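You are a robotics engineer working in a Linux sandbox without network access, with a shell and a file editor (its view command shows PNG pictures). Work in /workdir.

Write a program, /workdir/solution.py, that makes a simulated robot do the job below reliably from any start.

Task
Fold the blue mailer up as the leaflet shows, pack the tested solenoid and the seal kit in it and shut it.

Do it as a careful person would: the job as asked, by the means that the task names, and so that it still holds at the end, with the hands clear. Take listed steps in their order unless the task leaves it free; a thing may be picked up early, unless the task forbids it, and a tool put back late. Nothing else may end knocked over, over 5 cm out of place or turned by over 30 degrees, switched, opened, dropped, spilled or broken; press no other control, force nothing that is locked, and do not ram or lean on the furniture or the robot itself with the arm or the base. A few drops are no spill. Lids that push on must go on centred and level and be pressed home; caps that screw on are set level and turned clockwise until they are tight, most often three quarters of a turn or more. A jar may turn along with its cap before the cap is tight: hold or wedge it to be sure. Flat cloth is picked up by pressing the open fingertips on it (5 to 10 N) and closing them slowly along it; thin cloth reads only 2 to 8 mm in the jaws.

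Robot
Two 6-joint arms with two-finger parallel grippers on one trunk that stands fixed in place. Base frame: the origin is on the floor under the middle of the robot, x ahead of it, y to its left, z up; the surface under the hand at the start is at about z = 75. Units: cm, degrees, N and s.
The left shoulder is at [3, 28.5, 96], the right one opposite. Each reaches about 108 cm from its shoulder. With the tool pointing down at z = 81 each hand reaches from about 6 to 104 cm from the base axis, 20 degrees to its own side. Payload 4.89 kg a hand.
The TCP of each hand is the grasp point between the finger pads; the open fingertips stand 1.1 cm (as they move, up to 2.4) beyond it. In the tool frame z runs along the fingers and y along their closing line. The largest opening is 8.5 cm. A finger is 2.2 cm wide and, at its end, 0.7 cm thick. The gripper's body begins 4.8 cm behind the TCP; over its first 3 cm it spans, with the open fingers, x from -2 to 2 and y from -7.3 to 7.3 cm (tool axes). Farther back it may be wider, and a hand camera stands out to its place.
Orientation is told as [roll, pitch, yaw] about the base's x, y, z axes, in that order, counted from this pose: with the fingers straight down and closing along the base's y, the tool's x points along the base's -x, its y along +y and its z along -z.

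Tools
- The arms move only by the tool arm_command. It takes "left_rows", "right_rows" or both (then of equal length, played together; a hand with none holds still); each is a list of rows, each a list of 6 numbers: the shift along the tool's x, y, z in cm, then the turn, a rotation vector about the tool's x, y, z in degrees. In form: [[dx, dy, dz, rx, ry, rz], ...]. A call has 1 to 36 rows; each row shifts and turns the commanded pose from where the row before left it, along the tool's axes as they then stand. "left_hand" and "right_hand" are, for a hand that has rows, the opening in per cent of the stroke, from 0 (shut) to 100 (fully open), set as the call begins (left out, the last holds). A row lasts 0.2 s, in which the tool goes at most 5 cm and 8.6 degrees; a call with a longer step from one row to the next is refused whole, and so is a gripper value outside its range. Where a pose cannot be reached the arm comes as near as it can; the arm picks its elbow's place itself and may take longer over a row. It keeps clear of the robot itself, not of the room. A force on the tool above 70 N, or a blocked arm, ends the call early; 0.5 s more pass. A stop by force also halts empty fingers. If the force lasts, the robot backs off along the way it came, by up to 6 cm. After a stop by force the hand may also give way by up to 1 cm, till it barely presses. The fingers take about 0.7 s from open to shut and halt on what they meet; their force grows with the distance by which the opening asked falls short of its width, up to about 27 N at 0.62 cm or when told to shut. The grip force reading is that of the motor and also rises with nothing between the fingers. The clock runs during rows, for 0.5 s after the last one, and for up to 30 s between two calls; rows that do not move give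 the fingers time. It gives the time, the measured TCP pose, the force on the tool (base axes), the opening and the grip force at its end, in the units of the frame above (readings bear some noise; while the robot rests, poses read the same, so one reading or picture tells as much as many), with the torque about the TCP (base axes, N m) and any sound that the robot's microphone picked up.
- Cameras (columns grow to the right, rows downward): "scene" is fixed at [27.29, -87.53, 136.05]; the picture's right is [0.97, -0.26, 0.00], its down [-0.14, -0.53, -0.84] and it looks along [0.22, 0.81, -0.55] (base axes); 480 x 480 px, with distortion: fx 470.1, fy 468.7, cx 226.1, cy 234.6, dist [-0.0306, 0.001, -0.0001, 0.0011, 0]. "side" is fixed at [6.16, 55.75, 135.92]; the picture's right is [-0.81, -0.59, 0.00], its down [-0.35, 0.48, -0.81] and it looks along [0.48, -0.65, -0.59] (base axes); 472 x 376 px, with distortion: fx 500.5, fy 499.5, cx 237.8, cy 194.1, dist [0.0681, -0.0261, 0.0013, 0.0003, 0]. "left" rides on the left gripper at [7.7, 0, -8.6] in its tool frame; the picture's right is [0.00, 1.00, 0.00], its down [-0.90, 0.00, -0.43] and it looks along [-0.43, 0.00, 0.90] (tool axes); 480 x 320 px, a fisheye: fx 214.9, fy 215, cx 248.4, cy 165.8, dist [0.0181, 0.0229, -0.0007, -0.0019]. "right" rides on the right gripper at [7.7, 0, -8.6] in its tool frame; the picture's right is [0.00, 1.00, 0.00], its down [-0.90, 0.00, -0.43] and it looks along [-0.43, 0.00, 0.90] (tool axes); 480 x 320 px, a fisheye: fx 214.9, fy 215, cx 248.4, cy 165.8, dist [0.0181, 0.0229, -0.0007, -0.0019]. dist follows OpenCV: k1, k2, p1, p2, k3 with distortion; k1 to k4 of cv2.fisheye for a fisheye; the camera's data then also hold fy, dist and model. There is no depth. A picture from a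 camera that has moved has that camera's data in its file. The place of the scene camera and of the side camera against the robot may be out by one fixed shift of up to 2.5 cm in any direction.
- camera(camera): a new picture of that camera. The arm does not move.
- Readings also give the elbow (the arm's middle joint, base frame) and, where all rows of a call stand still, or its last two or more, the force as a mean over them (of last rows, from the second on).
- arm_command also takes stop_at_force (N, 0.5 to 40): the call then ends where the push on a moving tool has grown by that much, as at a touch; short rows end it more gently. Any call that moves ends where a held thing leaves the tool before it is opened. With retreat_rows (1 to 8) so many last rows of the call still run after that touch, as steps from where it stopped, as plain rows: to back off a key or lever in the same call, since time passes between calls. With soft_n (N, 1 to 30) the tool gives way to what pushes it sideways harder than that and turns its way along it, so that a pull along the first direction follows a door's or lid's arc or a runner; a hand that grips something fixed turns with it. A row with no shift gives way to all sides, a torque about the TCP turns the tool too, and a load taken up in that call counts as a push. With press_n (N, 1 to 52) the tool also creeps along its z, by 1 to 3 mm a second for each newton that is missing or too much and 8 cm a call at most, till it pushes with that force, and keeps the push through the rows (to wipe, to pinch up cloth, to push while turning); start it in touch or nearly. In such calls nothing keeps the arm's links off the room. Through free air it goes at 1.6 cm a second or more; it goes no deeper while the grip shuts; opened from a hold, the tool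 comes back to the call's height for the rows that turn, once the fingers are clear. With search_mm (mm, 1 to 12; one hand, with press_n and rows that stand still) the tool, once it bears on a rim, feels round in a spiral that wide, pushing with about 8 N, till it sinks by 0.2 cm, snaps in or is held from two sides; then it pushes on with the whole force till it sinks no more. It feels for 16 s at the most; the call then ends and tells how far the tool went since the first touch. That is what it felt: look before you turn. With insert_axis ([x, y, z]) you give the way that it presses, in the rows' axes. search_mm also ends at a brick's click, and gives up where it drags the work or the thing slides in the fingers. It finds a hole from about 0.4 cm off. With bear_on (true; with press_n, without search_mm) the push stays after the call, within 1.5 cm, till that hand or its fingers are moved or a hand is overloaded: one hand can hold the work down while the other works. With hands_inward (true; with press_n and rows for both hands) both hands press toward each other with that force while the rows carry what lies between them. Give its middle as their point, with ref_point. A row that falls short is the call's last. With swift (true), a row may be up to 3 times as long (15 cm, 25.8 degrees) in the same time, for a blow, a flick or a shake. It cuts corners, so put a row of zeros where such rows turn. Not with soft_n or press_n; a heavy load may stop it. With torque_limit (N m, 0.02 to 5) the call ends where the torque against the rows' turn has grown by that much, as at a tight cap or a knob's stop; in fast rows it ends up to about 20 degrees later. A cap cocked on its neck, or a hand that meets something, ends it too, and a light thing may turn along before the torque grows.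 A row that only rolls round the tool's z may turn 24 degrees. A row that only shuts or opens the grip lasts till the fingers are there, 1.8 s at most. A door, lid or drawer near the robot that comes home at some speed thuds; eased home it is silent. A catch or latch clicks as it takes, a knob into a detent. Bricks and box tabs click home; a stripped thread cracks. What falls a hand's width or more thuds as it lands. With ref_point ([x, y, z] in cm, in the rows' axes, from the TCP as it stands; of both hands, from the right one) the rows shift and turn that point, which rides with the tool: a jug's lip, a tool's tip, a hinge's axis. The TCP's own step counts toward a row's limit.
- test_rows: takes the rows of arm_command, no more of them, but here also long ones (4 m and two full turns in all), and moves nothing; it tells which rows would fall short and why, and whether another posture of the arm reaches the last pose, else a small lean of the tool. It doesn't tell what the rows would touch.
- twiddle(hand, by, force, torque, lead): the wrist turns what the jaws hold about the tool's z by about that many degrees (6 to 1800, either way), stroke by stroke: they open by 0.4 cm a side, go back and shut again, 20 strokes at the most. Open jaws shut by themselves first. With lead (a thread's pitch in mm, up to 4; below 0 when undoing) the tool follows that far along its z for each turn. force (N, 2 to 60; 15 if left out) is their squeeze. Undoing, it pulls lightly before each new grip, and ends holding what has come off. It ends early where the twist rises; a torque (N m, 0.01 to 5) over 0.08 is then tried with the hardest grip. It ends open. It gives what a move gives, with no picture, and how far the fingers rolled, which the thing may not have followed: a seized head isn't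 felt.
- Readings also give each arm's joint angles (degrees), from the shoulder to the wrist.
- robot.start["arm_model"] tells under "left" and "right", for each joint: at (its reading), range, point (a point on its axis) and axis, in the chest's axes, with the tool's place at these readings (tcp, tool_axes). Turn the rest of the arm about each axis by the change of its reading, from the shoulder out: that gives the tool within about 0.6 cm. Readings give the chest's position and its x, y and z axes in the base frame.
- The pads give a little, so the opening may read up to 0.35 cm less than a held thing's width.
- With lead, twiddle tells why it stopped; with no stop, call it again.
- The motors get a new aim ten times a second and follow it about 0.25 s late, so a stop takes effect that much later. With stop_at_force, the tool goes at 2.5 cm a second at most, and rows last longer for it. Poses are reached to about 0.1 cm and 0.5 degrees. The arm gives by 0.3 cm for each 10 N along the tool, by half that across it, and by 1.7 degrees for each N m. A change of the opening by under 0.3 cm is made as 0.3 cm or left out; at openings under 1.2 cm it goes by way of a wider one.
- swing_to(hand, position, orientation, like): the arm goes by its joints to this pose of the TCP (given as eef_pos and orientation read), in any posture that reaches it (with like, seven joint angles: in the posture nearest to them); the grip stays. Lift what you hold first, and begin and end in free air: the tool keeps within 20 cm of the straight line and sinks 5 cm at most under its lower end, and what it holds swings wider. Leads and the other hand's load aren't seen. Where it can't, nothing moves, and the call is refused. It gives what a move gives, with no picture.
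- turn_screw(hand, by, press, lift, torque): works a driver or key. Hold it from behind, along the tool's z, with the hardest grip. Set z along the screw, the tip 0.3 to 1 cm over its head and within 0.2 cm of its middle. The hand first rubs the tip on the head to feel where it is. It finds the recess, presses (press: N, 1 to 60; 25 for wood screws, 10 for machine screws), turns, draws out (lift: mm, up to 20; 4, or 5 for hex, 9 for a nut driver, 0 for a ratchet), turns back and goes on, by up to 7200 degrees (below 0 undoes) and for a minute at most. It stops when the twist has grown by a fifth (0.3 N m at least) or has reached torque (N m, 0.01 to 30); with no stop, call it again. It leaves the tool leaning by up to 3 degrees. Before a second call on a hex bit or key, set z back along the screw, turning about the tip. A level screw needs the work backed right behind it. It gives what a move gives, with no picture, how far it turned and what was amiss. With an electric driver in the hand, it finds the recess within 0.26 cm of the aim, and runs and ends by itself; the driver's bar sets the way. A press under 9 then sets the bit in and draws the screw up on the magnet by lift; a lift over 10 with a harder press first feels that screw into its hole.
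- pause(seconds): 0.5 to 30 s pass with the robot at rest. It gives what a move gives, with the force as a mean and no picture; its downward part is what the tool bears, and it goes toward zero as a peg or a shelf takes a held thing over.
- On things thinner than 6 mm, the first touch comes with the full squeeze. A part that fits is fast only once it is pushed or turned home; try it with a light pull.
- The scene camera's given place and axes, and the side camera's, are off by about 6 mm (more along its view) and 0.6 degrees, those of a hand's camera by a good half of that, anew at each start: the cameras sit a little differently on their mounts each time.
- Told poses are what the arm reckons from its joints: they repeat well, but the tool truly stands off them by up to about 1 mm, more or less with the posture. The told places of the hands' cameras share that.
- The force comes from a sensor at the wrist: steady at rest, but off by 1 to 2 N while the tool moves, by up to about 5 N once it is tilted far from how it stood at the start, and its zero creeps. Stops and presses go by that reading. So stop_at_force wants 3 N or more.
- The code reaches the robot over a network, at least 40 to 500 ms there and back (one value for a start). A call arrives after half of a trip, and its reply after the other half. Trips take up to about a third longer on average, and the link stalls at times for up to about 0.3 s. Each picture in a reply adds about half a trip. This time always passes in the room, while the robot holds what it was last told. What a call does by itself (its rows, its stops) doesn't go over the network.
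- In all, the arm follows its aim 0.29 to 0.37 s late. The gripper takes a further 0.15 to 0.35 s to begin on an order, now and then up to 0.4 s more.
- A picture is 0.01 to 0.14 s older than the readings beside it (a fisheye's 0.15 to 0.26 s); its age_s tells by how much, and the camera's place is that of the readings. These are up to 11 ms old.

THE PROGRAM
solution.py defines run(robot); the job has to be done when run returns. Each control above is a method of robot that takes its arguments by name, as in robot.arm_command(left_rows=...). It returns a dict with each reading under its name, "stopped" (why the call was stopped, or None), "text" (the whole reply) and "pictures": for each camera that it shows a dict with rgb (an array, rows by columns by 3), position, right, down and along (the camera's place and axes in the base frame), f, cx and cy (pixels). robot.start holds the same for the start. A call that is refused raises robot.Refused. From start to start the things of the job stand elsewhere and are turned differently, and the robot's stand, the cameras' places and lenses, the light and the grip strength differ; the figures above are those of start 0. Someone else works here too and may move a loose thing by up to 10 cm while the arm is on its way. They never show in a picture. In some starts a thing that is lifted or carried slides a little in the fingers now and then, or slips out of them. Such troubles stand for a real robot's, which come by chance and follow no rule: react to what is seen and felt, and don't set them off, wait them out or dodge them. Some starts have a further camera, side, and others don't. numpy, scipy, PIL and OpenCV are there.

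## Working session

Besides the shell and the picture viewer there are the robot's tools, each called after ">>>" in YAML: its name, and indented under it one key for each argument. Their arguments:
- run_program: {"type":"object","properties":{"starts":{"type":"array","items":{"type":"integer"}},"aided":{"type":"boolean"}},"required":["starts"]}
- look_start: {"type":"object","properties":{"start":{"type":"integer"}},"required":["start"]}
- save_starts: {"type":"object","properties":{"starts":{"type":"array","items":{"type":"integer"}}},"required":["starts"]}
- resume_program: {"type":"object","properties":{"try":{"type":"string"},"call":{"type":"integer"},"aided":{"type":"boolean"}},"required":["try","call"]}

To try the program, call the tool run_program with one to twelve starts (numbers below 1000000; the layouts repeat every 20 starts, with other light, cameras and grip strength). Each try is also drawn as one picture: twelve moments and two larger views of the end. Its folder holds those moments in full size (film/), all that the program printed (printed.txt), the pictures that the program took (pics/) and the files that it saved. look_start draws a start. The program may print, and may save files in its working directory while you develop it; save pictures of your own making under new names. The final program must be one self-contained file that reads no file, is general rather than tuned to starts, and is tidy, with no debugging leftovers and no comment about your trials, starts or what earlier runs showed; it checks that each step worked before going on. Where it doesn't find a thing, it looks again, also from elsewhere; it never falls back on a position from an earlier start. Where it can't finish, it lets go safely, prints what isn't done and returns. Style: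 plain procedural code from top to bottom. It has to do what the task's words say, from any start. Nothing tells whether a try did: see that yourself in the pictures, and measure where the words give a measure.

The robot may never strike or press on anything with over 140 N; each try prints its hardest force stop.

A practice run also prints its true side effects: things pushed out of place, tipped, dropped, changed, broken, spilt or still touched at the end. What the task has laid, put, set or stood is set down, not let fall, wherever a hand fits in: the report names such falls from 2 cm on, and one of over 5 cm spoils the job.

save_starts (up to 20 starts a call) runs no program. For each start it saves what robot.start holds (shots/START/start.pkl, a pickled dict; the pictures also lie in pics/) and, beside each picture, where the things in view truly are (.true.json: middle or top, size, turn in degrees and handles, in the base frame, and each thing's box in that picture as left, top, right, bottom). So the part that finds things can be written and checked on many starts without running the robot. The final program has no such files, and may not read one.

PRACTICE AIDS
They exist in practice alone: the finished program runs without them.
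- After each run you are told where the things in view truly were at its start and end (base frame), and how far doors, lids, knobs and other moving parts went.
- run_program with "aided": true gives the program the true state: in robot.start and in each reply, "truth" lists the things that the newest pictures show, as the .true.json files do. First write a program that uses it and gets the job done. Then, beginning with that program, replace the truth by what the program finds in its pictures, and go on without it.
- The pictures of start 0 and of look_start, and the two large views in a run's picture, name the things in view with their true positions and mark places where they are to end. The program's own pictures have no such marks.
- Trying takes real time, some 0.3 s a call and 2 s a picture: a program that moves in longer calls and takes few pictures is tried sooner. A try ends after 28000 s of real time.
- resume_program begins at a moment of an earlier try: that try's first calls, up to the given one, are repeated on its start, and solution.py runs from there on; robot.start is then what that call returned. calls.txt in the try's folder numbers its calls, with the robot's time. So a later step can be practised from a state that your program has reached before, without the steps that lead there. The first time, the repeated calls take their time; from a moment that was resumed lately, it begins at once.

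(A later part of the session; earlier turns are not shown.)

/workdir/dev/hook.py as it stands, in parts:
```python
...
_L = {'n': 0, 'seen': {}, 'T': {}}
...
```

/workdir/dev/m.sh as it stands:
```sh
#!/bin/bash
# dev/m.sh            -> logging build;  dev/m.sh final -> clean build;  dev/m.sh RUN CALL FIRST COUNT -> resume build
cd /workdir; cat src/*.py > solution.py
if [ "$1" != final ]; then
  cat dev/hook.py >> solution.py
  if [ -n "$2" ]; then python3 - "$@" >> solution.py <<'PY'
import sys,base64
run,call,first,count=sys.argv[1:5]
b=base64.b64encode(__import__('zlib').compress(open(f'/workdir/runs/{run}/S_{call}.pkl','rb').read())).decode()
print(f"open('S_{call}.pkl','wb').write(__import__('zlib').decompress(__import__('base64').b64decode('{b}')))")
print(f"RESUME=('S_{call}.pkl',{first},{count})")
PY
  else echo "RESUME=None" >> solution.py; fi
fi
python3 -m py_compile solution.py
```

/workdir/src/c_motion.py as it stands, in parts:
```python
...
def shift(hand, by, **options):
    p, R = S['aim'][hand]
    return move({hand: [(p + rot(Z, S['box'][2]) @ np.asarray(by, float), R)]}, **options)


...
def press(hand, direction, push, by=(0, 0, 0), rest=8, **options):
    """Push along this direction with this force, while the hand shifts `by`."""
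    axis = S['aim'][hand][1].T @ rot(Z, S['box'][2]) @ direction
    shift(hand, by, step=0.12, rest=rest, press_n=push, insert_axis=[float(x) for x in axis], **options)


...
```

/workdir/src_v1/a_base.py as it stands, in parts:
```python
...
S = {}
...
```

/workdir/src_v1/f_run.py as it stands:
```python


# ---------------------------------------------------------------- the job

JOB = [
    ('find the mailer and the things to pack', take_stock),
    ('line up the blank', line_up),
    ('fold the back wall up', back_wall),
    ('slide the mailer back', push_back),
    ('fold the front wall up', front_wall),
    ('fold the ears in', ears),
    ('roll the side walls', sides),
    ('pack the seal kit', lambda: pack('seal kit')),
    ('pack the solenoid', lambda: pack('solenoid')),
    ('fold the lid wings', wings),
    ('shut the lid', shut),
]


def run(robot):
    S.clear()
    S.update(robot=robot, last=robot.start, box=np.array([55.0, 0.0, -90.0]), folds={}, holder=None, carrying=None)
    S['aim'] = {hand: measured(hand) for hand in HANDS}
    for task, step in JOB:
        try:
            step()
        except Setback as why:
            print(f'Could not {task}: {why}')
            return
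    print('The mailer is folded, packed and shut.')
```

```bash
cd /workdir; cat src/e_fold.py
```

```text
# ---------------------------------------------------------------- sliding the blank

def slide(corners, places):
    """Set a fingertip of each hand in one of the blank's inner corners and take the blank through these places."""
    def pose(hand, gap, height, place=None):
        return at([*(CORNER + gap) * corners[hand], height], axes(camera[hand]), place=place)

    halfway = rot(Z, (places[0][2] + places[-1][2]) / 2)
    camera = {hand: max((U, -U), key=lambda side: halfway @ side @ [-1, -0.4 * SIDE[hand], 0]) for hand in HANDS}
    move({hand: [pose(hand, 0.75, 10)] for hand in HANDS}, widths={hand: 0 for hand in HANDS})
    floor = {}
    for hand in HANDS:
        if move({hand: [pose(hand, 0.75, 0.7)]}, step=0.5, stop_at_force=9):
            raise Setback('something lies beside the mailer')
        floor[hand] = where(hand)[2] + 0.05 if feel(hand, -1.1 * Z) else 0.0
        if floor[hand] > 0.24:
            raise Setback('a finger came down on the mailer')
    paths = {hand: [pose(hand, 0.75, floor[hand])] + [pose(hand, 0, floor[hand], place) for place in [S['box'], *places]]
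             for hand in HANDS}
    if move(paths, step=0.8, turn=3, rest=2, stop_at_force=28):
        raise Setback('the mailer is caught on something')
    S['box'] = np.array([*places[-1][:2], wrap(places[-1][2])])
    move({hand: [pose(hand, 0.5, floor[hand] + 0.1), pose(hand, 0.5, 10)] for hand in HANDS})


def lies_at(spot, within=1.0):
    return np.linalg.norm((S['box'] - spot)[:2]) < within and abs(wrap(S['box'][2] - spot[2])) < 2.5 * within


def line_up():
    """Slide and turn the flat blank till its lid points away from the robot, a quarter turn at most in a stroke."""
    for _ in range(5):
        look()
        make_room()
        look()
        if lies_at(S['spots']['back']):
            return
        places = route()
        first = places[0][2] + np.clip(places[-1][2] - places[0][2], -4, 4)
        su, sv = leftmost_corner(first)
        stroke = [place for place in places if abs(wrap(place[2] + heading(CORNER * (su, sv)) - 90)) < 73]
        slide({'left': (su, sv), 'right': (-su, -sv)}, stroke)
    raise Setback('the blank would not go into place')


# ---------------------------------------------------------------- back and front wall

def behind(hinge, out, angle, radius, R, up=Z):
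    """Pose of the shut fingertips against the outer face of a panel that stands at this angle."""
    normal = R.T @ swing(np.zeros(3), out, angle + 90, 1, up=up)
    return at(swing(hinge, out, angle, radius, -(0.15 + 1.1 * abs(normal[0]) + 0.43 * abs(normal[1])), up), R)


def find_edge(hand, edge, out):
    """Set the fingertips on the table beside a cut edge of the flat card, and creep up to it."""
    R, spot = axes(-V), edge + 1.7 * out
    go(hand, spot + 10 * Z, R, width=0)
    approach(hand, spot + 0.7 * Z, R)
    floor = where(hand)[2] + 0.05 if feel(hand, -1.1 * Z) else 0.0
    if floor > 0.26:
        raise Setback('the finger came down on the card')
    go(hand, spot + floor * Z, R, rest=2)
    if not feel(hand, -2.2 * out):
        raise Setback('the edge of the card was not found')


def pry(hand, hinge, out, length, top):
    """Raise a flat panel: a corner of the fingertips presses on its cut edge and goes round its crease."""
    off = np.array([1.1 * (out @ V), 0, 2.4])
    find_edge(hand, np.array([*hinge, 0]) + out * (length + 0.2), out)
    hinge = where(hand, off) - out * length
    shift(hand, -0.4 * out, step=0.1)
    press(hand, -out, 17)
    for _ in range(12):
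        arm = where(hand, off) - hinge
        angle = np.degrees(np.arctan2(arm[2], arm @ out))
        radial = swing(np.zeros(3), out, angle + 5, 1)
        if angle > top - 4 or force(hand) @ radial < 3:
            break
        press(hand, -radial, 17, swing(np.zeros(3), out, angle + 95, 0.175 * length), rest=0)
    shift(hand, out + 0.5 * Z, step=0.3, rest=0)
    rise(hand, 10)
    if angle < top - 12:
        raise Setback('the finger slipped off the edge of the card')


def overfold(hand, hinge, out, finger):
    """Push a wall far over, so that it springs back to upright."""
    move({hand: [finger(a) for a in span(60, 142)]}, step=1)
    aim = 142
    for _ in range(6):
        arm = where(hand) - hinge
        angle = np.degrees(np.arctan2(arm[2] - 0.4, arm @ out))
        if angle > 161 or np.linalg.norm(force(hand)) > 44:
            break
        by = np.clip(164 - angle, 3, 9)
        aim += by
        if aim < 160:
            move({hand: [finger(aim)]}, step=0.3)
        else:
            shift(hand, -0.09 * by * Z, step=0.3)
    move({hand: [finger(a) for a in span(150, 75)]}, step=1)


def carry_lid_over():
    """Take the tuck flap, raising it first if it lies flat, and swing it over with the lid and the back wall."""
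    hinge = np.array([0, 5.65, 0.15])
    back, flap = max(S['folds']['back'], 0), S['folds']['flap']
    if back + flap < 28:
        hold('right', (2, -1), axes(-V, 0, -10), OPEN, 32)
        pry('left', (0, 23.11), V, 5.84, 60)
        flap = 32
    else:
        hold('right', (18, 0), axes(U, 15, 0), OPEN, 25)

    def on_flap(back, slope, radius):
        return at(swing(swing(hinge, V, back, 17.46), V, slope, radius), R)

    R = axes(-U, 0, 10)
    middle = swing(swing(hinge, V, back, 17.46), V, back + flap, 3.2)
    travel('left', middle + 4.5 * Z, R, width=6.5)
    approach('left', middle - 0.2 * Z, R)
    move({'left': [on_flap(back, 80, 2.3)]}, step=0.3)
    if not 0.15 < grip('left', 0) < 0.6:
        raise Setback('the tuck flap is not between the fingers')
    move({'left': [on_flap(a, 80, 2.3) for a in span(back, 0)]}, rest=0)
    feel('left', -2.5 * Z)
    off = R.T @ (swing(hinge, V, 0, 17.46) - where('left', np.zeros(3)))
    if abs(where('right')[0]) < 9:
        let_go('right')
        hold('right', (18, 0), axes(U, 15, 0), OPEN, 25)

    def carried(angle):
        lean = 90 - np.interp(angle, [0, 70, 140], [80, 100, 125])
        return at(swing(hinge, V, angle, 17.35), axes(-U, 0, lean), off)

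    move({'left': [carried(a) for a in (*span(0, 143), *span(143, 76))]})
    if opening('left') < 0.15:
        raise Setback('the tuck flap slipped out of the fingers')
    grip('left', 3)
    rise('left', 28)


def back_wall():
    """Bring the back wall up by the lid, and crease it with a finger."""
    hinge = np.array([0, 5.65, 0.15])

    def finger(angle):
        return behind(hinge, V, angle, 5.6, axes(-U, -15, np.interp(angle, [70, 150], [30, 0])))

    look('back', 'flap')
    if S['folds']['back'] < 58:
        line_up()
        carry_lid_over()
    else:
        hold('right', (18, 0), axes(U, 15, 0), OPEN, 25)
    R = axes(-U, -15, 30)
    move({'left': [at([-20, 12, 25], axes(-U)), at([-19, 15, 7], R), at([0, 14, 6], R), finger(60)]}, widths={'left': 0})
    overfold('left', hinge, V, finger)
    shift('left', 5 * V + 2 * Z, rest=0)
    shift('left', -20 * U, rest=0)
    let_go('right')
    S['folds'].update({f'{hand} back ear': -38 for hand in HANDS}, flap=5)
    if look('back', expect=92) < 78:
        raise Setback('the back wall does not stay up')


def push_back():
    """Slide the mailer away from the table's edge, so that the front wall lies on the table."""
    for _ in range(3):
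        if lies_at(S['spots']['front'], 1.5):
            return
        slide({hand: (SIDE[hand], -1) for hand in HANDS}, [S['spots']['front']])
        look()
    raise Setback('the mailer would not go into place')


def front_wall():
    """Raise the front wall by its edge, hook a finger under it and crease it."""
    hinge = np.array([-4.5, -5.65, 0.15])

    def finger(angle):
        R = axes(-V, -22, np.interp(angle, [60, 130], [-25, -8]))
        return behind(hinge, -V, angle, np.interp(angle, [60, 140], [5.0, 5.3]), R)

    flat = look('front') < 22
    push_back()
    R = axes(-V, 20, -10)
    travel('right', [1, -5, 6] if flat else [1, -3, 12], R, width=0)
    hold('right', (1, 2.6), R, 0, 32)
    if flat:
        pinned = where('right')
        pry('left', (-2.5, -5.65), -V, 6.45, 66)
        S['box'][:2] = to_base(S['box'], where('right') - pinned)[:2]
    R = axes(-V, -22, -25)
    move({'left': [at([-4.5, v, z], R) for v, z in ((-14, 7), (-13, 1.6), (-11.8, 1.6))] + [finger(60)]},
         step=1, widths={'left': 0})
    overfold('left', hinge, -V, finger)
    shift('left', -2.5 * V, rest=0)
    rise('left', 14)
    let_go('right')
    for hand in HANDS:
        shift(hand, 16 * SIDE[hand] * U + 4 * Z, rest=0)
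    S['folds'].update({f'{hand} front ear': -36 for hand in HANDS})
    if look('front', expect=90) < 70:
        raise Setback('the front wall does not stay up')


# ---------------------------------------------------------------- ears and side walls

def release(hand):
    s = SIDE[hand]
    grip(hand, 3)
    S['holder'] = None
    shift(hand, [3.5 * s, 0, 10], rest=0)
    shift(hand, [14 * s, 0, 2])


def clasp(hand, v, z):
    """Hold the mailer by the upper edge of an upright panel, taking over from the other hand."""
    if S['holder'] == (hand, v, z):
        return
    s = SIDE[hand]
    R, spot = axes(s * U, 20 * s, 0), np.array([3.8 * s, v, z])
    rise(hand, z + 11)
    move({hand: [at(spot + [u * s, 0, 8.5], R) for u in (15, 3.1)]}, widths={hand: 5.5})
    approach(hand, spot, R)
    if not 0.15 < grip(hand, 0) < 0.6:
        raise Setback('the card is not between the fingers')
    if S['holder']:
        release(OTHER[hand])
    S['holder'] = (hand, v, z)


def hold_front(hand):
    """Hold the mailer by its front wall where the hands reach all round it; the other hand feels where its side ends."""
    s, other = SIDE[hand], OTHER[hand]
    clasp(hand, -5.65, 3.6)
    if not lies_at(S['spots']['work'], 0.8):
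        S['box'] = S['spots']['work'].copy()
        go(hand, [3.8 * s, -5.65, 3.6], axes(s * U, 20 * s, 0), step=1, turn=2, rest=2)
    if S['folds'][other + ' side'] < 20:
        end = np.array([-23.33 * s, 0, 0])
        find_edge(other, end, -s * U)
        S['box'][:2] = to_base(S['box'], (where(other) - end) * U)[:2]
        shift(other, -1.5 * s * U + Z, step=0.5, rest=0)
        rise(other, 10)


def fold_in(hand, hinge, ahead, heights, inward):
    """Sweep an ear or a wing round its upright crease till it lies flat, so that it springs back to square."""
    s = SIDE[hand]

    def finger(angle):
        height = np.interp(angle, [0, 90, 150], heights)
        R = axes(-V, s * np.interp(angle, [60, 100, 140, 172], [54, 43, 30, 20]),
                 ahead * np.interp(angle, [-10, 25, 90, 140, 172], inward))
        return behind(np.array([*hinge, height]), s * U, angle, 4.0, R, up=ahead * V)

    R, v = axes(-V, 54 * s, 0), hinge[1] - 6.1 * ahead
    move({hand: [at([22 * s, v, heights[0] + 9], R), at([12.2 * s, v, heights[0]], R)]}, widths={hand: 0})
    move({hand: [finger(a) for a in span(-10, 172, 8)]}, step=1, rest=2)
    move({hand: [finger(a) for a in span(172, 75, 8)]}, step=1)
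    shift(hand, 11 * s * U + 9 * Z)


def ears():
    look()
    for hand in HANDS:
        hold_front(OTHER[hand])
        fold_in(hand, (9 * SIDE[hand], 5.68), -1, (2.4, 1.7, 1.1), (0, 8, 8, 14, 19))
        fold_in(hand, (9 * SIDE[hand], -5.68), 1, (2.4, 1.7, 1.1), (0, 0, 0, 2, 10))
    release('left')
    S['folds']['front'] = 90
    if look(*EARS, expect=90) < 0:
        raise Setback('an ear still stands out')
    S['folds'].update(dict.fromkeys(EARS, 90))


def square_back(hand):
    """Set the back wall all but upright by a wing of the lid, and sweep that wing back a little.

    Farther back the ears would stand too high for the side walls; farther in the wing would catch them.
    """
    s = SIDE[hand]

    def on_wing(back, sweep, away=(0, 0, 0)):
        crease = np.array([8.23 * s, 5.65 + 12.35 * np.tan(np.radians(90 - back)), 12.5])
        return at(swing(crease, s * U, sweep, 3.3, up=V) + away, rot(Z, sweep * s) @ axes(s * U, 20 * s, 0))

    back = np.clip(S['folds']['back'], 62, 88.4)
    rise(hand, 20)
    move({hand: [on_wing(back, 0, [u * s, 0, 6]) for u in (12, 2.2)]}, widths={hand: 6.5})
    if move({hand: [on_wing(back, 0)]}, step=0.5, stop_at_force=9) or not 0.15 < grip(hand, 0) < 0.6:
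        raise Setback("the lid's wing is not between the fingers")
    move({hand: [on_wing(88.4, 18)]}, step=0.4, turn=3, rest=2)
    S['folds']['back'] = 88.4
    grip(hand, 3.5)
    shift(hand, [12 * s, 1.5, 3])


def raise_side(hand, hinge, width):
    """Tip the mailer to get a finger under a flat side, lift it, and bend its top and inner wall inward."""
    other, s = OTHER[hand], SIDE[hand]
    out, level = s * U, S['aim'][other]

    def tilted(angle):
        pivot, Q = to_base(S['box'], -9.33 * out), rot(rot(Z, S['box'][2]) @ (-s * V), angle)
        return pivot + Q @ (level[0] - pivot), Q @ level[1]

    def finger(wall, top, flap, lean, gap=0.0):
        knee = swing(swing(hinge, out, wall, 6.5), out, wall + top, 0.67)
        return at(swing(knee, out, wall + top + flap, 3.2, -0.15), axes(-V, lean * s, 0),
                  (0, s * (gap / 2 + 0.35), reach(gap)))

    R, pad = axes(-V, 55 * s, 0), (0, 1.05 * s, -0.2)
    go(hand, [28 * s, hinge[1], 12], R, width=0)
    approach(hand, [26.5 * s, hinge[1], 3.6], R, pad)
    move({other: [tilted(4), tilted(9)]}, step=0.6)
    go(hand, [22.1 * s, hinge[1], 3.6], R, pad, step=1)
    move({other: [tilted(4), level]}, step=0.6)
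    move({hand: [at(swing(hinge, out, a, 13.3), R, pad) for a in span(16, 52)]}, step=1)

    stages = np.array([(55, 8, 8, 50), (90, 10, 8, 35), (90, 50, 8, 20), (90, 85, 8, 0)], float)
    move({hand: [finger(*x) for i in (0, 1) for x in np.linspace(stages[i], stages[i + 1], 8)]}, step=1)
    for gap in (1.5, 3, width):
        move({hand: [finger(*stages[2], gap)]}, step=0.5, widths={hand: gap})
    move({hand: [finger(*x, width) for x in np.linspace(stages[2], stages[3], 6)[1:]]}, step=1)


def raise_side_again(hand, hinge, width, angle):
    """Straddle a side that is bent but has sprung back to this angle, and stand it up."""
    s = SIDE[hand]

    def finger(angle, radius):
        return at(swing(hinge, s * U, angle, radius, -0.22), axes(-V, (90 - angle) * s, 0), (0, s * width / 2, reach(width)))

    move({hand: [finger(angle - 10, radius) for radius in (20, 11)]}, widths={hand: width})
    move({hand: [finger(a, 5.9) for a in span(angle - 10, 90)]}, step=0.6)


def side_wall(hand):
    """Raise a side over its ears, roll its top and its inner wall down inside, and press the tabs home."""
    s, width = SIDE[hand], 4.4
    out, front = s * U, -1.6 * V
    hinge = front + 9.33 * out + 0.15 * Z
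    hold_front(OTHER[hand])
    square_back(hand)
    clicks, angle = S['clicks'], S['folds'][hand + ' side']
    if angle < 35:
        raise_side(hand, hinge, width)
    else:
        raise_side_again(hand, hinge, width, angle)
    R = axes(-V)
    move({hand: [at(front + (9.55 - width / 2) * out + z * Z, R, (0, 0, reach(width))) for z in (5.5, 3.0)]}, step=0.4)
    R = axes(-V, -6 * s, 0)
    for width in (3.4, 2.6, 2.0, 1.1):
        go(hand, front + 9.52 * out + 5.6 * Z, R, (0, -s * max(width, 1.3) / 2, reach(width) - 3.75), width, step=0.5, rest=3)
    shift(hand, -0.6 * Z, step=0.15)
    pinched = opening(hand)
    grip(hand, 3)
    rise(hand, 12)
    if not 0.6 < pinched < 1.6:
        raise Setback(f'the {hand} side wall did not close over its ears')

    R = axes(-V, 0, -15)
    go(hand, 9 * out + 11 * Z, R, width=0)
    approach(hand, 9 * out + 7.9 * Z, R)
    if not feel(hand, -1.5 * Z):
        raise Setback(f'the {hand} side wall does not stay up')
    press(hand, -Z, 32, rest=10)
    let_go(hand)
    shift(hand, 12 * out + 4 * Z)
    if S['clicks'] == clicks:
        raise Setback(f'the tabs of the {hand} side wall did not click home')


def sides():
    look(*SIDES)
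    for hand in HANDS[::-1]:
        if S['folds'][hand + ' side'] < 78:
            side_wall(hand)
    if S['holder']:
        release(S['holder'][0])
    if look(*SIDES, expect=90) < 78:
        raise Setback('a side wall does not stay up')
    S['folds'].update(dict.fromkeys(SIDES, 90))


# ---------------------------------------------------------------- packing and shutting

def packed(name):
    look()
    return find_thing(S['pics'], name, S['box'], (5, 2))[0] > LIKE - 0.21


def carry_to(hand, name, u, v, height):
    carry(hand, name, to_base(S['box'], [u, v, 0]), height, S['box'][2])


def pack(name):
    """Carry a thing round the mailer to its side, where the way in is clear of the upright lid, and set it inside."""
    if packed(name):
        return
    hand = pick(name)
    u, v, _ = where(hand)
    s = np.sign(u)
    if abs(u) < 26:
        carry(hand, name, to_base(S['box'], [27 * s, v, 0]), HIGH if abs(u) < 10 and abs(v) < 6 else LOW)
        carry_to(hand, name, 27 * s, v, LOW)
    carry_to(hand, name, 22 * s, -0.5, LOW)
    carry_to(hand, name, *THINGS[name]['slot'], HIGH)
    set_down(hand, name, 0.3)
    shift(hand, 22 * SIDE[hand] * U)
    if not packed(name):
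        raise Setback(f'the {name} is not to be seen in the mailer')


def wings():
    look()
    for hand in HANDS[::-1]:
        clasp(OTHER[hand], 5.7, 21.0)
        fold_in(hand, (8.23 * SIDE[hand], 5.7), -1, (13, 13, 13), (0, 8, 12, 20, 25))
    release('right')
    if look(*WINGS, expect=90) < 65:
        raise Setback('a wing of the lid still stands out')


def shut():
    """Crease the tuck flap, then take flap and lid between the fingers and steer the flap in behind the front wall."""
    hinge, width = np.array([0, 5.65, 6.65]), 4.5

    def knee(lid, u):
        return swing(hinge + u * U, V, 90 + lid, 10.96)

    def bent(lid, flap):
        return at(swing(knee(lid, 3.8), V, 90 + lid + flap, 3.4), rot(U, lid + flap) @ axes(U, 20, 0))

    def on_flap(lid, flap, radius, lean):
        point = swing(knee(lid, 2), V, 90 + lid + flap, radius, -0.2)
        return at(point, axes(U, 0, -lean), (0, width / 2, reach(width)))

    def on_lid(lid, lean):
        point = swing(hinge + 2 * U, V, 90 + lid, 6.85, -0.15)
        return at(point, axes(U, 0, -lean), (0, -width / 2, reach(width)))

    def through(pose, stages, **options):
        return move({'right': [pose(*x) for a, b in zip(stages, stages[1:]) for x in np.linspace(a, b, 8)]},
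                    step=1, **options)

    clasp('right', 5.7, 21.0)
    R, off, rim = axes(-U, -22, 0), (-0.5, 0, reach(7)), np.array([-9.48, 0, 6.85])
    go('left', rim + [-10, 0, 8], R, off, 7)
    approach('left', rim + 0.9 * Z, R, off)
    bear('left', 25)

    through(bent, [(0, 0), (-12, 85), (0, 42)])
    grip('right', width)
    S['holder'] = None
    shift('right', [2, -4, 5])
    go('right', [2, 7, 28], axes(U))
    through(on_flap, [(0, 20, 5.3, 0), (3, 70, 5.0, 0), (3, 112, 4.4, 0), (30, 118, 4.4, 0), (54, 120, 3.9, 10),
                      (62, 118, 3.6, 16), (70, 112, 3.2, 22)])
    through(on_lid, [(70, 22), (76, 0), (88, -15), (93, -15)])
    rise('right', 16)
    let_go('left')
    look('lid', 'flap', expect=90)
    if S['folds']['lid'] < 68 or S['folds']['flap'] < 78:
        raise Setback('the lid does not stay shut with its flap inside')
```

```bash
cd /workdir; cat src/f_run.py; cat dev/hook.py; cat dev/s.sh dev/l.sh dev/ed.py dev/x.sh
```

```text
# ---------------------------------------------------------------- the job

def withdraw(hand):
    """Set down or let go what a hand has, and draw it back along its fingers."""
    S['aim'][hand] = measured(hand)
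    if S['carrying'] and S['carrying'][0] == hand:
        name = S['carrying'][1]
        if holds(hand, name):
            if S['folds']['front'] > 45 and abs(where(hand)[0]) < 18:
                carry_to(hand, name, 24 * SIDE[hand], -0.5, HIGH)
            set_down(hand, name, 0)
        else:
            note_place(hand, name)
    if S['aim'][hand][0][2] < TABLE + 31:
        if opening(hand) > 0.15:
            grip(hand, opening(hand) + 2)
        shift(hand, -10 * rot(Z, -S['box'][2]) @ S['aim'][hand][1][:, 2], step=1, stop_at_force=25)
        rise(hand, 34)
    S['last'] = S['robot'].swing_to(hand=hand, position=[56, -26 * SIDE[hand], TABLE + 36], orientation=[0, 0, 0],
                                    like=S['robot'].start[hand + '_joint angles'])
    S['aim'][hand], S['pics'] = measured(hand), None


def back_off():
    """Get both hands clear, the one that holds the mailer last."""
    holder, S['holder'] = S['holder'] or ['right'], None
    for hand in (OTHER[holder[0]], holder[0]):
        try:
            withdraw(hand)
        except (Setback, S['robot'].Refused) as why:
            print(f'The {hand} hand did not come clear: {why}')


JOB = [
    ('find the mailer and the things to pack', take_stock),
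    ('line up the blank', line_up),
    ('fold the back wall up', back_wall),
    ('fold the front wall up', front_wall),
    ('fold the ears in', ears),
    ('roll the side walls', sides),
    ('pack the solenoid', lambda: pack('solenoid')),
    ('pack the seal kit', lambda: pack('seal kit')),
    ("fold the lid's wings", wings),
    ('shut the lid', shut),
]


def run(robot):
    S.clear()
    S.update(robot=robot, last=robot.start, box=np.array([55.0, 0.0, -90.0]), folds=dict(FLAT),
             pics=None, holder=None, carrying=None, clicks=0)
    S['aim'] = {hand: measured(hand) for hand in HANDS}
    for index, (task, step) in enumerate(JOB):
        for _ in range(6):
            try:
                step()
                break
            except (Setback, robot.Refused) as why:
                print(f'Setback on the way to {task}: {why}')
                back_off()
        else:
            print('Not done: ' + '; '.join(task for task, _ in JOB[index:]))
            return
    print('The mailer is folded, packed and shut.')


# ---- development hooks
import sys as _sys, pickle as _pickle
np.set_printoptions(precision=2, suppress=True, linewidth=200)
_L = {'n': 0, 'seen': {}, 'T': {}}
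def log(*a): print(*a, file=_L['f'], flush=True)
def _short(n): return ''.join(w[0] for w in n.split()).upper() if n != 'lid' else 'LID'
def _things(r):
    t = r.get('truth') or []
    if isinstance(t, dict): t = t.get('things', t)
    return {x['name'].replace('blue mailer ', ''): x for x in t}
class _Proxy:
    def __init__(self, robot): self.r = robot; self.start = robot.start; self.Refused = robot.Refused
    def __getattr__(self, name):
        def call(**kw):
            r = getattr(self.r, name)(**kw); _L['n'] += 1
            f = _sys._getframe(1); names = []
            while f and f.f_code.co_name not in ('run', '_run'):
                if f.f_code.co_name not in ('f', 'send', 'move', '<lambda>', '<listcomp>', 'shift', 'go'): names.append(f.f_code.co_name)
                f = f.f_back
            s = f"#{_L['n']} {'.'.join(names[::-1])}"
            old, S['last'] = S['last'], r
            for h in HANDS:
                if h + '_rows' in kw:
                    s += f" | {h[0]} " + ','.join('%.1f' % x for x in where(h)) + ' F' + ','.join('%.0f' % x for x in force(h)) + (f" w{opening(h)}" if 0.05 < opening(h) < 8.3 else '')
                elif name == 'arm_command' and np.linalg.norm(force(h)) > (40 if not r.get('stopped') or 'changed by as' in r['stopped'] or 'held thing' in r['stopped'] else 0) or _L.get('both') and name == 'arm_command':
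                    s += f" | ({h[0]} " + ','.join('%.1f' % x for x in where(h)) + ' F' + ','.join('%.0f' % x for x in force(h)) + ')'
            S['last'] = old
            if r.get('stopped'): s += ' touch' if 'changed by as' in r['stopped'] else ' !!STOP ' + r['stopped'][:75]
            if r.get('heard'): s += ' !!HEARD ' + r['heard']
            T = _things(r); _L['T'].update(T); seen = _L['seen']; t = ''
            for n in sorted(T):
                if 'now' in T[n] and abs(T[n]['now'] - seen.get(n, 0)) >= 2.5:
                    seen[n] = T[n]['now']; t += f" {_short(n)}={T[n]['now']:.0f}"
            for n, tag in (('blue mailer', 'box'), ('seal kit', 'kit'), ('tested solenoid', 'sol')):
                if n in T:
                    m = T[n]; b = np.array([*m['centre'], m['yaw'] / 5])
                    if np.abs(b - seen.get(n, 0)).max() > 0.25:
                        seen[n] = b; t += f" {tag}{m['centre']}{m['yaw']:.0f}".replace(', ', ',') + (f"t{m['tilt']}" if m.get('tilt') else '')
            log(s + (' ||' + t if t else ''))
            return r
        return call
def _err(p):
    m = _L['T'].get('blue mailer')
    return None if not m else np.array([p[0] - m['centre'][0], p[1] - m['centre'][1], wrap(p[2] - m['yaw'])])
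_find_mailer, _find_thing, _calibrate, _lay_out, _run = find_mailer, find_thing, calibrate, lay_out, run
def find_mailer(pics, folds, *a, **k):
    r = _find_mailer(pics, folds, *a, **k)
    log('  @@ mailer', r[0], 'err', _err(r[0]), 'mech', _err(S['box']), ' '.join(f'{_short(k).lower()}{r[1][k]:.0f}' for k in (a[1] if len(a) > 1 else ())), *['%.3f' % x for x in r[2:]]); return r
def find_thing(pics, name, *a, **k):
    r = _find_thing(pics, name, *a, **k); log('  @@', name, '%.2f' % r[0], r[1]); return r
def calibrate(*a):
    r = _calibrate(*a); log('  @@ cal err', _err(r[1]), S['left', 'mount'], S['right', 'mount']); return r
def lay_out(pics):
    _lay_out(pics); log('  @@ spots', S['spots'])
    cv2.imwrite('map.png', np.dstack([S['bare'] * 120, needed_room() * 120, (footprint('solenoid', 0) | footprint('seal kit', 0)) * 255]).astype(np.uint8)[::-1, ::-1])
_hold_front = hold_front
def hold_front(hand):
    _hold_front(hand); log('  @@ felt', _err(S['box']))
def _wrapped(task, step):
    def f():
        log('==', task, _L['n'])
        _pickle.dump({k: v for k, v in S.items() if k not in ('robot', 'last', 'pics')}, open(f"S_{_L['n']}.pkl", 'wb'))
        try: step()
        except Setback as e: log('  !!SETBACK', e); raise
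    return f
JOB = [(t, _wrapped(t, s)) for t, s in JOB]
def run(robot):
    _L['f'] = open('log.txt', 'w'); _L['T'].update(_things(robot.start))
    if RESUME:
        global JOB
        path, first, count = RESUME
        _L['n'] = int(re.search(r'S_(\d+)', path).group(1)); JOB = JOB[first:first + count]
        keep = _pickle.load(open(path, 'rb'))
        class D(dict):
            def clear(self): pass
            def update(self, **k): dict.update(self, **k); dict.update(self, keep)
        globals()['S'] = D()
    _run(_Proxy(robot))
#!/bin/bash
# summary of runs: dev/s.sh 050
python3 - "$@" <<'P'
import sys,re,glob
for d in sorted(glob.glob(f'/workdir/runs/{sys.argv[1]}*')):
    L=open(d+'/log.txt').read().splitlines()
    print('#####',d.split('/')[-1],open(d+'/printed.txt').read().strip().split('\n')[-1][:60])
    steps=[l.split()[-1] for l in L if l.startswith('==')]
    errs=[m.group(1).split() for l in L for m in [re.search(r'@@ mailer.*? err \[(.*?)\]',l)] if m]
    fits=['min %.2f'%min(float(l.split()[-1]) for l in L if '@@ mailer' in l)]
    errs=[[max((e[i] for e in errs[2:]),key=lambda x:abs(float(x)),default=0) for i in range(3)]] if errs else []
    fits+=[' '.join(l.split()[1][:3]+re.search(r' 0(\.\d+)',l).group(1) for l in L if re.search('@@ s[oe]',l) and 'spots' not in l)]
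    print(' steps',' '.join(steps),'| fits',' '.join(fits))
    if errs: print(' err',' '.join('/'.join('%.1f'%float(x) for x in e) for e in errs).replace('0.','.').replace('-.0','0').replace('.0','0'))
    print(' felt',' '.join(l.split('[')[1].split()[1] for l in L if '@@ felt' in l))
    st={}
    for l in L:
        for k,v in re.findall(r'([A-Z]{2,3})=(-?\d+)',l): st[k]=v
        m=re.search(r'F(-?\d+),(-?\d+),(-?\d+)',l)
        big=m and max(abs(int(x)) for x in m.groups())>12 and not re.search(r'press|overfold',l)
        if '!!' in l and 'held thing' not in l and 'click' not in l or big or ('held thing' in l and re.search('carry|pick',l)): print('  ',l[:190])
    print(' end',' '.join(f'{k}{v}' for k,v in st.items()),'clicks',sum(l.count('click') for l in L))
P
#!/bin/bash
# compact log: dev/l.sh RUN [from] [to]
d=$(ls -d /workdir/runs/$1* | head -1)
python3 - "$d/log.txt" "${2:-0}" "${3:-99999}" <<'P'
import sys,re
n=0
for l in open(sys.argv[1]):
    m=re.match(r'#(\d+)',l)
    if m: n=int(m.group(1))
    if not int(sys.argv[2])<=n<=int(sys.argv[3]): continue
    if m and '||' not in l and '!!' not in l and re.search(r'(snap|rise|view_from|let_go|travel)\b',l): continue
    l=re.sub(r'^(#\d+) \S*?([a-z_]+(\.[a-z_]+)?) ',r'\1 \2 ',l).replace('-0,','0,').replace(',-0 ',',0 ').replace(' | ',' ')
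    print(l.rstrip()[:170])
P
def sub(path, old, new):
    s=open(path).read()
    assert s.count(old)==1, (path, old, s.count(old))
    open(path,'w').write(s.replace(old,new))
def between(path, a, b, new):
    s=open(path).read()
    i=s.index(a); j=s.index(b,i) if b else len(s)
    open(path,'w').write(s[:i]+new+s[j:])
A,B,C,D,E,F=[f'/workdir/src/{n}.py' for n in ('a_base','b_vision','c_motion','d_table','e_fold','f_run')]
#!/bin/bash
# dev/x.sh RUN PKLCALL CALL  (experiment in dev/x.py, function x)
cd /workdir; dev/m.sh $1 $2 0 1
cat dev/x.py >> solution.py
cat >> solution.py <<P

def _x():
    _L['n'] = $3; S['aim'] = {h: measured(h) for h in HANDS}; x()
JOB = [('x', _wrapped('x', _x))]
P
python3 -m py_compile solution.py
```

```bash
cd /workdir; dev/l.sh 060_start19 128 175; echo; dev/l.sh 060_start17 8 50
```

```text
  @@ mailer [ 34.12  -6.7  -90.43] err [ 0.12  0.2  -0.43] mech [ 0.09 -0.02  0.04] b94 0.941
== fold the front wall up 130
  @@ mailer [ 34.01  -6.71 -90.17] err [ 0.01  0.19 -0.17] mech [ 0.12  0.2  -0.43] f-5 b94 0.941
#131 push_back.slide l -16.2,-7.1,10.0 F0,0,0 r 16.1,-7.0,10.0 F0,0,0
#132 push_back.slide l -16.2,-7.1,0.7 F0,-1,0
#133 slide.feel l -16.2,-7.1,-0.0 F0,0,0 touch
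#134 push_back.slide r 16.1,-6.9,0.7 F0,-1,0
#135 slide.feel r 16.1,-7.0,-0.0 F0,-1,0 touch
#136 push_back.slide l -15.2,9.7,0.2 F-2,-2,6 r 15.6,9.7,0.0 F2,0,0 || box[50.0,-6.9,75.2]-90
#137 push_back.slide l -15.9,-6.8,10.0 F0,0,0 r 15.7,-6.9,10.0 F0,0,0
#138 lift_hands.rise l -15.9,-6.8,27.6 F0,0,0 || BW=82
  @@ mailer [ 49.7   -6.35 -89.44] err [-0.1   0.35  0.56] mech [ 0.2 -0.3  0. ] b83 0.968
#145 hold.approach r 1.1,2.5,1.3 F0,0,0
#146 hold.bear r 1.0,2.5,0.6 F-1,0,2 touch
#147 bear.press r 1.0,2.6,0.4 F1,-6,32
#148 pry.find_edge l -2.5,-13.9,10.0 F0,0,0
#149 find_edge.approach l -2.5,-13.9,0.7 F0,0,1
#150 find_edge.feel l -2.5,-13.9,-0.0 F0,0,0 touch
#151 pry.find_edge l -2.4,-14.0,0.0 F0,0,0
#152 find_edge.feel l -2.5,-13.1,0.1 F0,0,0 touch
#153 front_wall.pry l -2.5,-13.0,0.0 F-1,-9,2
#154 pry.press l -2.6,-12.8,0.0 F0,0,1 (r 1.1,2.8,0.5 F1,-2,4) !!STOP stopped in row 4 (right hand): the force on the tool passed its limit at 70
  !!SETBACK stopped in row 4 (right hand): the force on the tool passed its limit at 70 N (the readings are from after the stop); the commanded pose is now the measured o
#155 back_off.withdraw l -2.6,-12.7,10.0 F0,-1,-0
#157 back_off.withdraw
#158 back_off.withdraw r 4.5,1.2,9.6 F0,-1,-1
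#160 back_off.withdraw
== fold the front wall up 160
  @@ mailer [ 50.13  -6.42 -90.06] err [-0.07  0.28 -0.06] mech [-0.5   0.35  0.56] f-2 b83 0.969
#166 hold.approach r 1.0,2.6,1.3 F0,0,-0
#167 hold.bear r 1.0,2.7,0.5 F0,0,1 touch
#168 bear.press r 1.0,2.7,0.4 F2,-5,32
#169 pry.find_edge l -2.5,-14.0,10.0 F0,0,1
#170 find_edge.approach l -2.5,-14.0,0.7 F0,0,1
#171 find_edge.feel l -2.5,-14.1,0.0 F0,0,0 touch
#172 pry.find_edge l -2.5,-13.9,0.0 F0,0,0
#173 find_edge.feel l -2.5,-13.5,0.0 F0,0,1 touch
#174 front_wall.pry l -2.5,-13.2,0.1 F0,0,1
#175 pry.press l -2.6,-12.8,0.0 F-2,-16,3 || box[50.6,-6.7,75.1]-91

  @@ mailer [ 56.61 -12.77  68.19] err [0.01 0.13 0.19] mech [  -1.6   12.9 -158. ]  0.967
  @@ cal err [-0.01 -0.    0.35] [-0.05 -0.   -0.46 -0.07  0.03 -0.03] [-0.    0.04 -0.29  0.06 -0.12  0.26]
  @@ solenoid 0.89 [43.82 19.95 80.  ]
  @@ seal kit 0.85 [ 33.13 -45.08  66.  ]
  @@ spots {'back': array([ 34.25,  -7.  , -90.  ]), 'front': array([ 50.,  -7., -90.]), 'work': array([ 50.,  -7., -90.])}
== line up the blank 10
  @@ mailer [ 56.5  -12.93  68.39] err [-0.1  -0.03  0.39] mech [-0.01 -0.    0.35]  0.969
#16 pick.hover l 25.6,23.9,30.9 F0,0,-0
#17 hover.approach l 25.8,23.9,13.3 F0,0,1
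#18 hover.approach l 25.9,23.9,10.4 F0,0,1
  @@ solenoid 0.81 [43.94 19.78 80.  ]
#20 make_room.pick l 25.5,23.7,6.2 F0,0,1 w5.62
#21 pick.approach l 25.6,23.6,0.5 F0,0,1 w5.62
#22 pick.grip l 25.6,23.6,0.5 F0,0,0 w2.41
#23 make_room.pick l 25.6,23.6,2.2 F0,0,-1 w2.37 || sol[44.1,20.0,77.9]-10t4
#24 make_room.carry l 25.6,23.6,2.1 F0,0,-1 w2.37
#25 make_room.carry l 34.2,0.5,2.1 F0,0,-2 w2.37 || sol[68.3,19.0,77.8]90t5
#26 make_room.set_down l 34.2,0.5,1.4 F0,0,-2 w2.37 || sol[68.3,19.0,77.1]90t5
#27 set_down.feel l 34.2,0.5,0.6 F0,-1,0 w2.37 touch || sol[68.3,19.0,76.3]90t5
#28 set_down.grip l 34.2,0.5,0.6 F0,-1,-1 w3.26
#29 make_room.set_down l 34.2,0.5,3.6 F0,0,-1 w3.26
  @@ mailer [ 56.51 -12.88  68.41] err [-0.09  0.02  0.41] mech [-0.1  -0.03  0.39]  0.970
#35 line_up.slide l 16.0,7.2,10.0 F0,0,0 r -16.1,-7.0,10.0 F0,0,0
#36 line_up.slide l 16.2,6.9,0.8 F0,0,0
#37 slide.feel l 16.1,6.9,-0.0 F0,0,0 touch
#38 line_up.slide r -16.1,-7.1,0.7 F1,-1,0
#39 slide.feel r -16.1,-7.1,0.0 F1,-1,0 touch
#40 line_up.slide l 17.6,14.4,0.0 F1,0,0 r -15.5,11.9,0.1 F-1,-1,2 || box[44.7,-7.1,75.2]50
#41 line_up.slide l 13.2,5.8,0.2 F-1,0,2 r -13.3,26.0,0.3 F0,1,6 touch || box[42.1,-7.8,75.2]11
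  !!SETBACK the mailer is caught on something
#42 back_off.withdraw l 13.2,5.8,10.0 F0,0,-1
#44 back_off.withdraw
#45 back_off.withdraw r -13.3,26.0,10.1 F0,-1,-1
#47 back_off.withdraw
== line up the blank 47
  @@ mailer [41.88 -7.72 11.06] err [-0.22  0.08  0.06] mech [14.41 -5.08 57.41]  0.970
  @@ mailer [41.86 -7.71 10.99] err [-0.24  0.09 -0.01] mech [-0.22  0.08  0.06]  0.970
```

```bash
cd /workdir; grep -h "hardest\|force stop" -r runs/060_start19/*.txt | head; ls runs/060_start19; sed -n 150,156p runs/060_start19/calls.txt | cut -c1-200; for d in runs/05[0-9]_* runs/060*; do grep -H -B3 -A1 "STOP stopped" $d/log.txt | grep -v SETBACK | cut -c1-170 | sed 's/runs\///;s/\/log.txt//' ; done 2>/dev/null | grep -i "pry" | head -50
```

```text
S_0.pkl
S_130.pkl
S_160.pkl
S_203.pkl
S_253.pkl
S_353.pkl
S_377.pkl
S_402.pkl
S_424.pkl
S_450.pkl
S_78.pkl
S_9.pkl
calls.txt
film
film.png
log.txt
map.png
pics
printed.txt
solution.py
150 378.2 s arm_command
151 379.5 s arm_command
152 382.6 s arm_command
153 384.2 s arm_command
154 385.6 s arm_command
155 390.4 s arm_command
156 392.5 s arm_command
050_start2-#126 front_wall.pry.feel | l -2.4,-14.1,0.0 F1,-0,0 touch
050_start2-#127 front_wall.pry | l -2.5,-13.9,0.1 F0,-0,0
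050_start2-#128 front_wall.pry.feel | l -2.5,-13.1,0.1 F1,-0,-0 touch
050_start2:#129 front_wall.pry.press | l -2.6,-12.9,0.0 F1,-0,-0 !!STOP stopped in row 3 (right hand): the force on the tool passed its limit at 70 || box[50
056_start19-#162 front_wall.pry.feel | l -2.5,-13.9,0.0 F0,-0,1 touch
056_start19-#163 front_wall.pry | l -2.5,-14.0,0.0 F0,0,0
056_start19-#164 front_wall.pry.feel | l -2.5,-13.1,0.1 F-0,-0,-0 touch
056_start19:#165 front_wall.pry.press | l -2.6,-13.0,0.0 F0,-0,0 | (r 1.0,2.8,0.5 F-2,1,5) !!STOP stopped in row 3 (right hand): the force on the tool passed
056_start3-#136 front_wall.pry.feel | l -2.6,-13.9,0.0 F-0,1,0 touch
056_start3-#137 front_wall.pry | l -2.4,-14.0,0.1 F-0,-0,0
056_start3-#138 front_wall.pry.feel | l -2.5,-12.9,0.1 F0,-1,0 touch
056_start3:#139 front_wall.pry.press | l -2.4,-12.7,0.1 F-0,1,0 | (r 1.1,2.8,0.6 F1,-1,4) !!STOP stopped in row 4 (right hand): the force on the tool passed 
060_start19-#151 front_wall.pry.find_edge | l -2.4,-14.0,0.0 F0,0,0
060_start19-#152 front_wall.pry.find_edge.feel | l -2.5,-13.1,0.1 F-0,-0,0 touch
060_start19-#153 front_wall.pry | l -2.5,-13.0,0.0 F-1,-9,2
060_start19:#154 front_wall.pry.press | l -2.6,-12.8,0.0 F-0,-0,1 | (r 1.1,2.8,0.5 F1,-2,4) !!STOP stopped in row 4 (right hand): the force on the tool passe
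060_start2-#136 front_wall.pry.find_edge | l -2.5,-14.0,0.0 F0,-0,0
060_start2-#137 front_wall.pry.find_edge.feel | l -2.5,-13.2,0.1 F0,-1,0 touch
060_start2-#138 front_wall.pry | l -2.5,-13.1,0.1 F-0,-10,2
060_start2:#139 front_wall.pry.press | l -2.6,-12.9,0.1 F1,-1,-0 | (r 1.0,2.9,0.7 F1,0,4) !!STOP stopped in row 9 (right hand): the force on the tool passed 
```

```bash
cd /workdir; cat > dev/x.py <<'E'
def x():
    _L['both']=True
    S['box']=np.array([49.7,-6.35,-89.44])
    for k in range(3):
        shift('left',[0,0,0],rest=2)
    for k in range(6):
        shift('left',[0,0.1,0],step=0.1,rest=2)
    for k in range(3):
        press('left', V, 17, rest=1)
    raise SystemExit
E
sed -i 's/raise SystemExit/JOB.clear()/' dev/x.py; dev/x.sh 060_start19 130 153
```

```text
(no output)
```

>>> resume_program:
  try: "060_start19"
  call: 153
  aided: true

```text
start 19: the program ran to its end; ended at 399 s after 12 calls; force stops 0; side effects: post box is still touched; post box front is still touched; picture: runs/061_start19/film.png
truly, at the start (base frame, cm): blue mailer middle [49.1, -4.4, 75.1], turned 146.0 degrees; tested solenoid middle [52.2, 22.4, 76.2], turned -106.0 degrees; blue mailer inside top [48.9, -4.7, 75.3], turned 146.0 degrees; seal kit middle [41.4, -38.7, 75.9], turned -67.0 degrees; blue mailer left lid wing middle [48.2, -25.0, 75.1], turned to 0.0 degrees (shut 90.0, open 0.0); blue mailer left back ear middle [53.8, -18.1, 75.1], turned to 0.0 degrees (shut 90.0, open 0.0); blue mailer left inner wall middle [65.5, -15.3, 75.1], turned to 0.0 degrees (shut 90.0, open 0.0); blue mailer left wall top middle [62.6, -13.4, 75.1], turned to 0.0 degrees (shut 90.0, open 0.0); blue mailer left outer wall middle [59.6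, -11.4, 75.1], turned to -0.0 degrees (shut 90.0, open 0.0); blue mailer lid middle [39.3, -19.1, 75.1], turned to -0.0 degrees (shut 90.0, open 0.0); blue mailer back wall middle [44.2, -11.8, 75.1], turned to -0.0 degrees (shut 90.0, open 0.0); blue mailer tuck flap middle [34.7, -26.1, 75.1], turned to -0.0 degrees (shut 90.0, open 0.0); blue mailer front wall middle [54.0, 3.0, 75.1], turned to 0.0 degrees (shut 90.0, open 0.0); red spool middle [43.5, -50.1, 77.6], turned -90.0 degrees; blue mailer right front ear middle [44.4, 9.3, 75.1], turned to -0.0 degrees (shut 90.0, open 0.0); blue mailer left front ear middle [63.5, -3.5, 75.1], turned to -0.0 degrees (shut 90.0, open 0.0)
truly, at the end (base frame, cm): blue mailer middle [50.2, -6.7, 75.1], turned -90.0 degrees; tested solenoid middle [62.7, 24.0, 76.2], turned -90.0 degrees; blue mailer inside top [50.6, -6.7, 75.3], turned -90.0 degrees; seal kit middle [53.0, -52.5, 75.9], turned 0.0 degrees; blue mailer back wall middle [56.3, -6.7, 78.4], turned to 81.9 degrees (shut 90.0, open 0.0); blue mailer front wall middle [41.3, -6.7, 75.1], turned to 0.0 degrees (shut 90.0, open 0.0); blue mailer left front ear middle [41.5, 4.8, 75.2], turned to 0.3 degrees (shut 90.0, open 0.0); blue mailer lid middle [57.5, -6.7, 87.0], turned to 0.7 degrees (shut 90.0, open 0.0); blue mailer right back ear middle [57.8, -17.7, 78.0], turned to -37.2 degrees (shut 90.0, open 0.0); blue mailer right outer wall middle [50.2, -19.3, 75.2], turned to 0.3 degrees (shut 90.0, open 0.0); blue mailer left back ear middle [57.8, 4.3, 78.0], turned to -37.1 degrees (shut 90.0, open 0.0); blue mailer right lid wing middle [57.5, -17.3, 87.1], turned to 0.1 degrees (shut 90.0, open 0.0); blue mailer left outer wall middle [50.2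, 5.9, 75.2], turned to 0.0 degrees (shut 90.0, open 0.0); blue mailer right front ear middle [41.4, -18.2, 75.2], turned to 0.3 degrees (shut 90.0, open 0.0); blue mailer right wall top middle [50.2, -22.9, 75.2], turned to -0.4 degrees (shut 90.0, open 0.0); blue mailer left lid wing middle [57.5, 3.9, 87.0], turned to 0.1 degrees (shut 90.0, open 0.0)
truly, parts that move: blue mailer left lid wing turns from 90 (shut) to 0 (open) degrees: 0 at the start, 0 to 0.1 on the way, 0.1 at the end; blue mailer left back ear turns from 90 (shut) to 0 (open) degrees: 0 at the start, -76.5 to 0.3 on the way, -37.1 at the end; blue mailer left inner wall turns from 90 (shut) to 0 (open) degrees: 0 at the start, 0 to 0 on the way, 0 at the end; blue mailer left wall top turns from 90 (shut) to 0 (open) degrees: 0 at the start, 0 to 0.4 on the way, 0.4 at the end; blue mailer left outer wall turns from 90 (shut) to 0 (open) degrees: -0 at the start, -0.1 to 0.2 on the way, 0 at the end; blue mailer lid turns from 90 (shut) to 0 (open) degrees: -0 at the start, -0 to 6.3 on the way, 0.7 at the end; blue mailer back wall turns from 90 (shut) to 0 (open) degrees: -0 at the start, -0.1 to 162.9 on the way, 81.9 at the end; blue mailer tuck flap turns from 90 (shut) to 0 (open) degrees: -0 at the start, -15.7 to 80 on the way, 5.5 at the end
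The mailer is folded, packed and shut.
```

```bash
cd /workdir; cat runs/061_start19/log.txt | cut -c1-150
```

```text
== x 130
#154 _x.x | l -2.5,-13.0,0.0 F-1,-9,2 | (r 1.0,2.6,0.4 F1,-3,31) || BW=82 LBE=-37 RBE=-37 box[49.9,-6.7,75.1]-90 kit[53.0,-52.5,75.9]0 sol[62.7,24.0,7
#155 _x.x | l -2.5,-13.0,0.0 F-1,-9,2 | (r 1.0,2.6,0.4 F1,-3,31)
#156 _x.x | l -2.5,-13.0,0.0 F-1,-9,2 | (r 1.0,2.7,0.4 F1,-3,31)
#157 _x.x | l -2.5,-13.0,0.0 F-3,-10,2 | (r 1.0,2.7,0.4 F1,-2,31)
#158 _x.x | l -2.5,-12.9,-0.0 F-3,-11,3 | (r 1.1,2.8,0.4 F2,-1,30)
#159 _x.x | l -2.5,-12.9,-0.0 F-4,-13,3 | (r 1.1,2.8,0.4 F2,-1,31)
#160 _x.x | l -2.6,-12.8,-0.0 F-3,-15,3 | (r 1.0,2.8,0.4 F2,0,30)
#161 _x.x | l -2.6,-12.7,-0.0 F-3,-16,3 | (r 1.0,2.9,0.4 F1,1,32)
#162 _x.x | l -2.6,-12.7,0.0 F-2,-16,3 | (r 1.0,2.9,0.4 F1,1,32) || box[50.2,-6.7,75.1]-90
#163 _x.x.press | l -2.6,-12.7,0.0 F-3,-16,4 | (r 1.1,2.9,0.4 F2,2,32)
#164 _x.x.press | l -2.6,-12.7,0.0 F-3,-17,4 | (r 1.1,2.9,0.4 F2,3,32)
#165 _x.x.press | l -2.6,-12.7,0.0 F-3,-16,3 | (r 1.1,2.9,0.4 F2,3,32)
```

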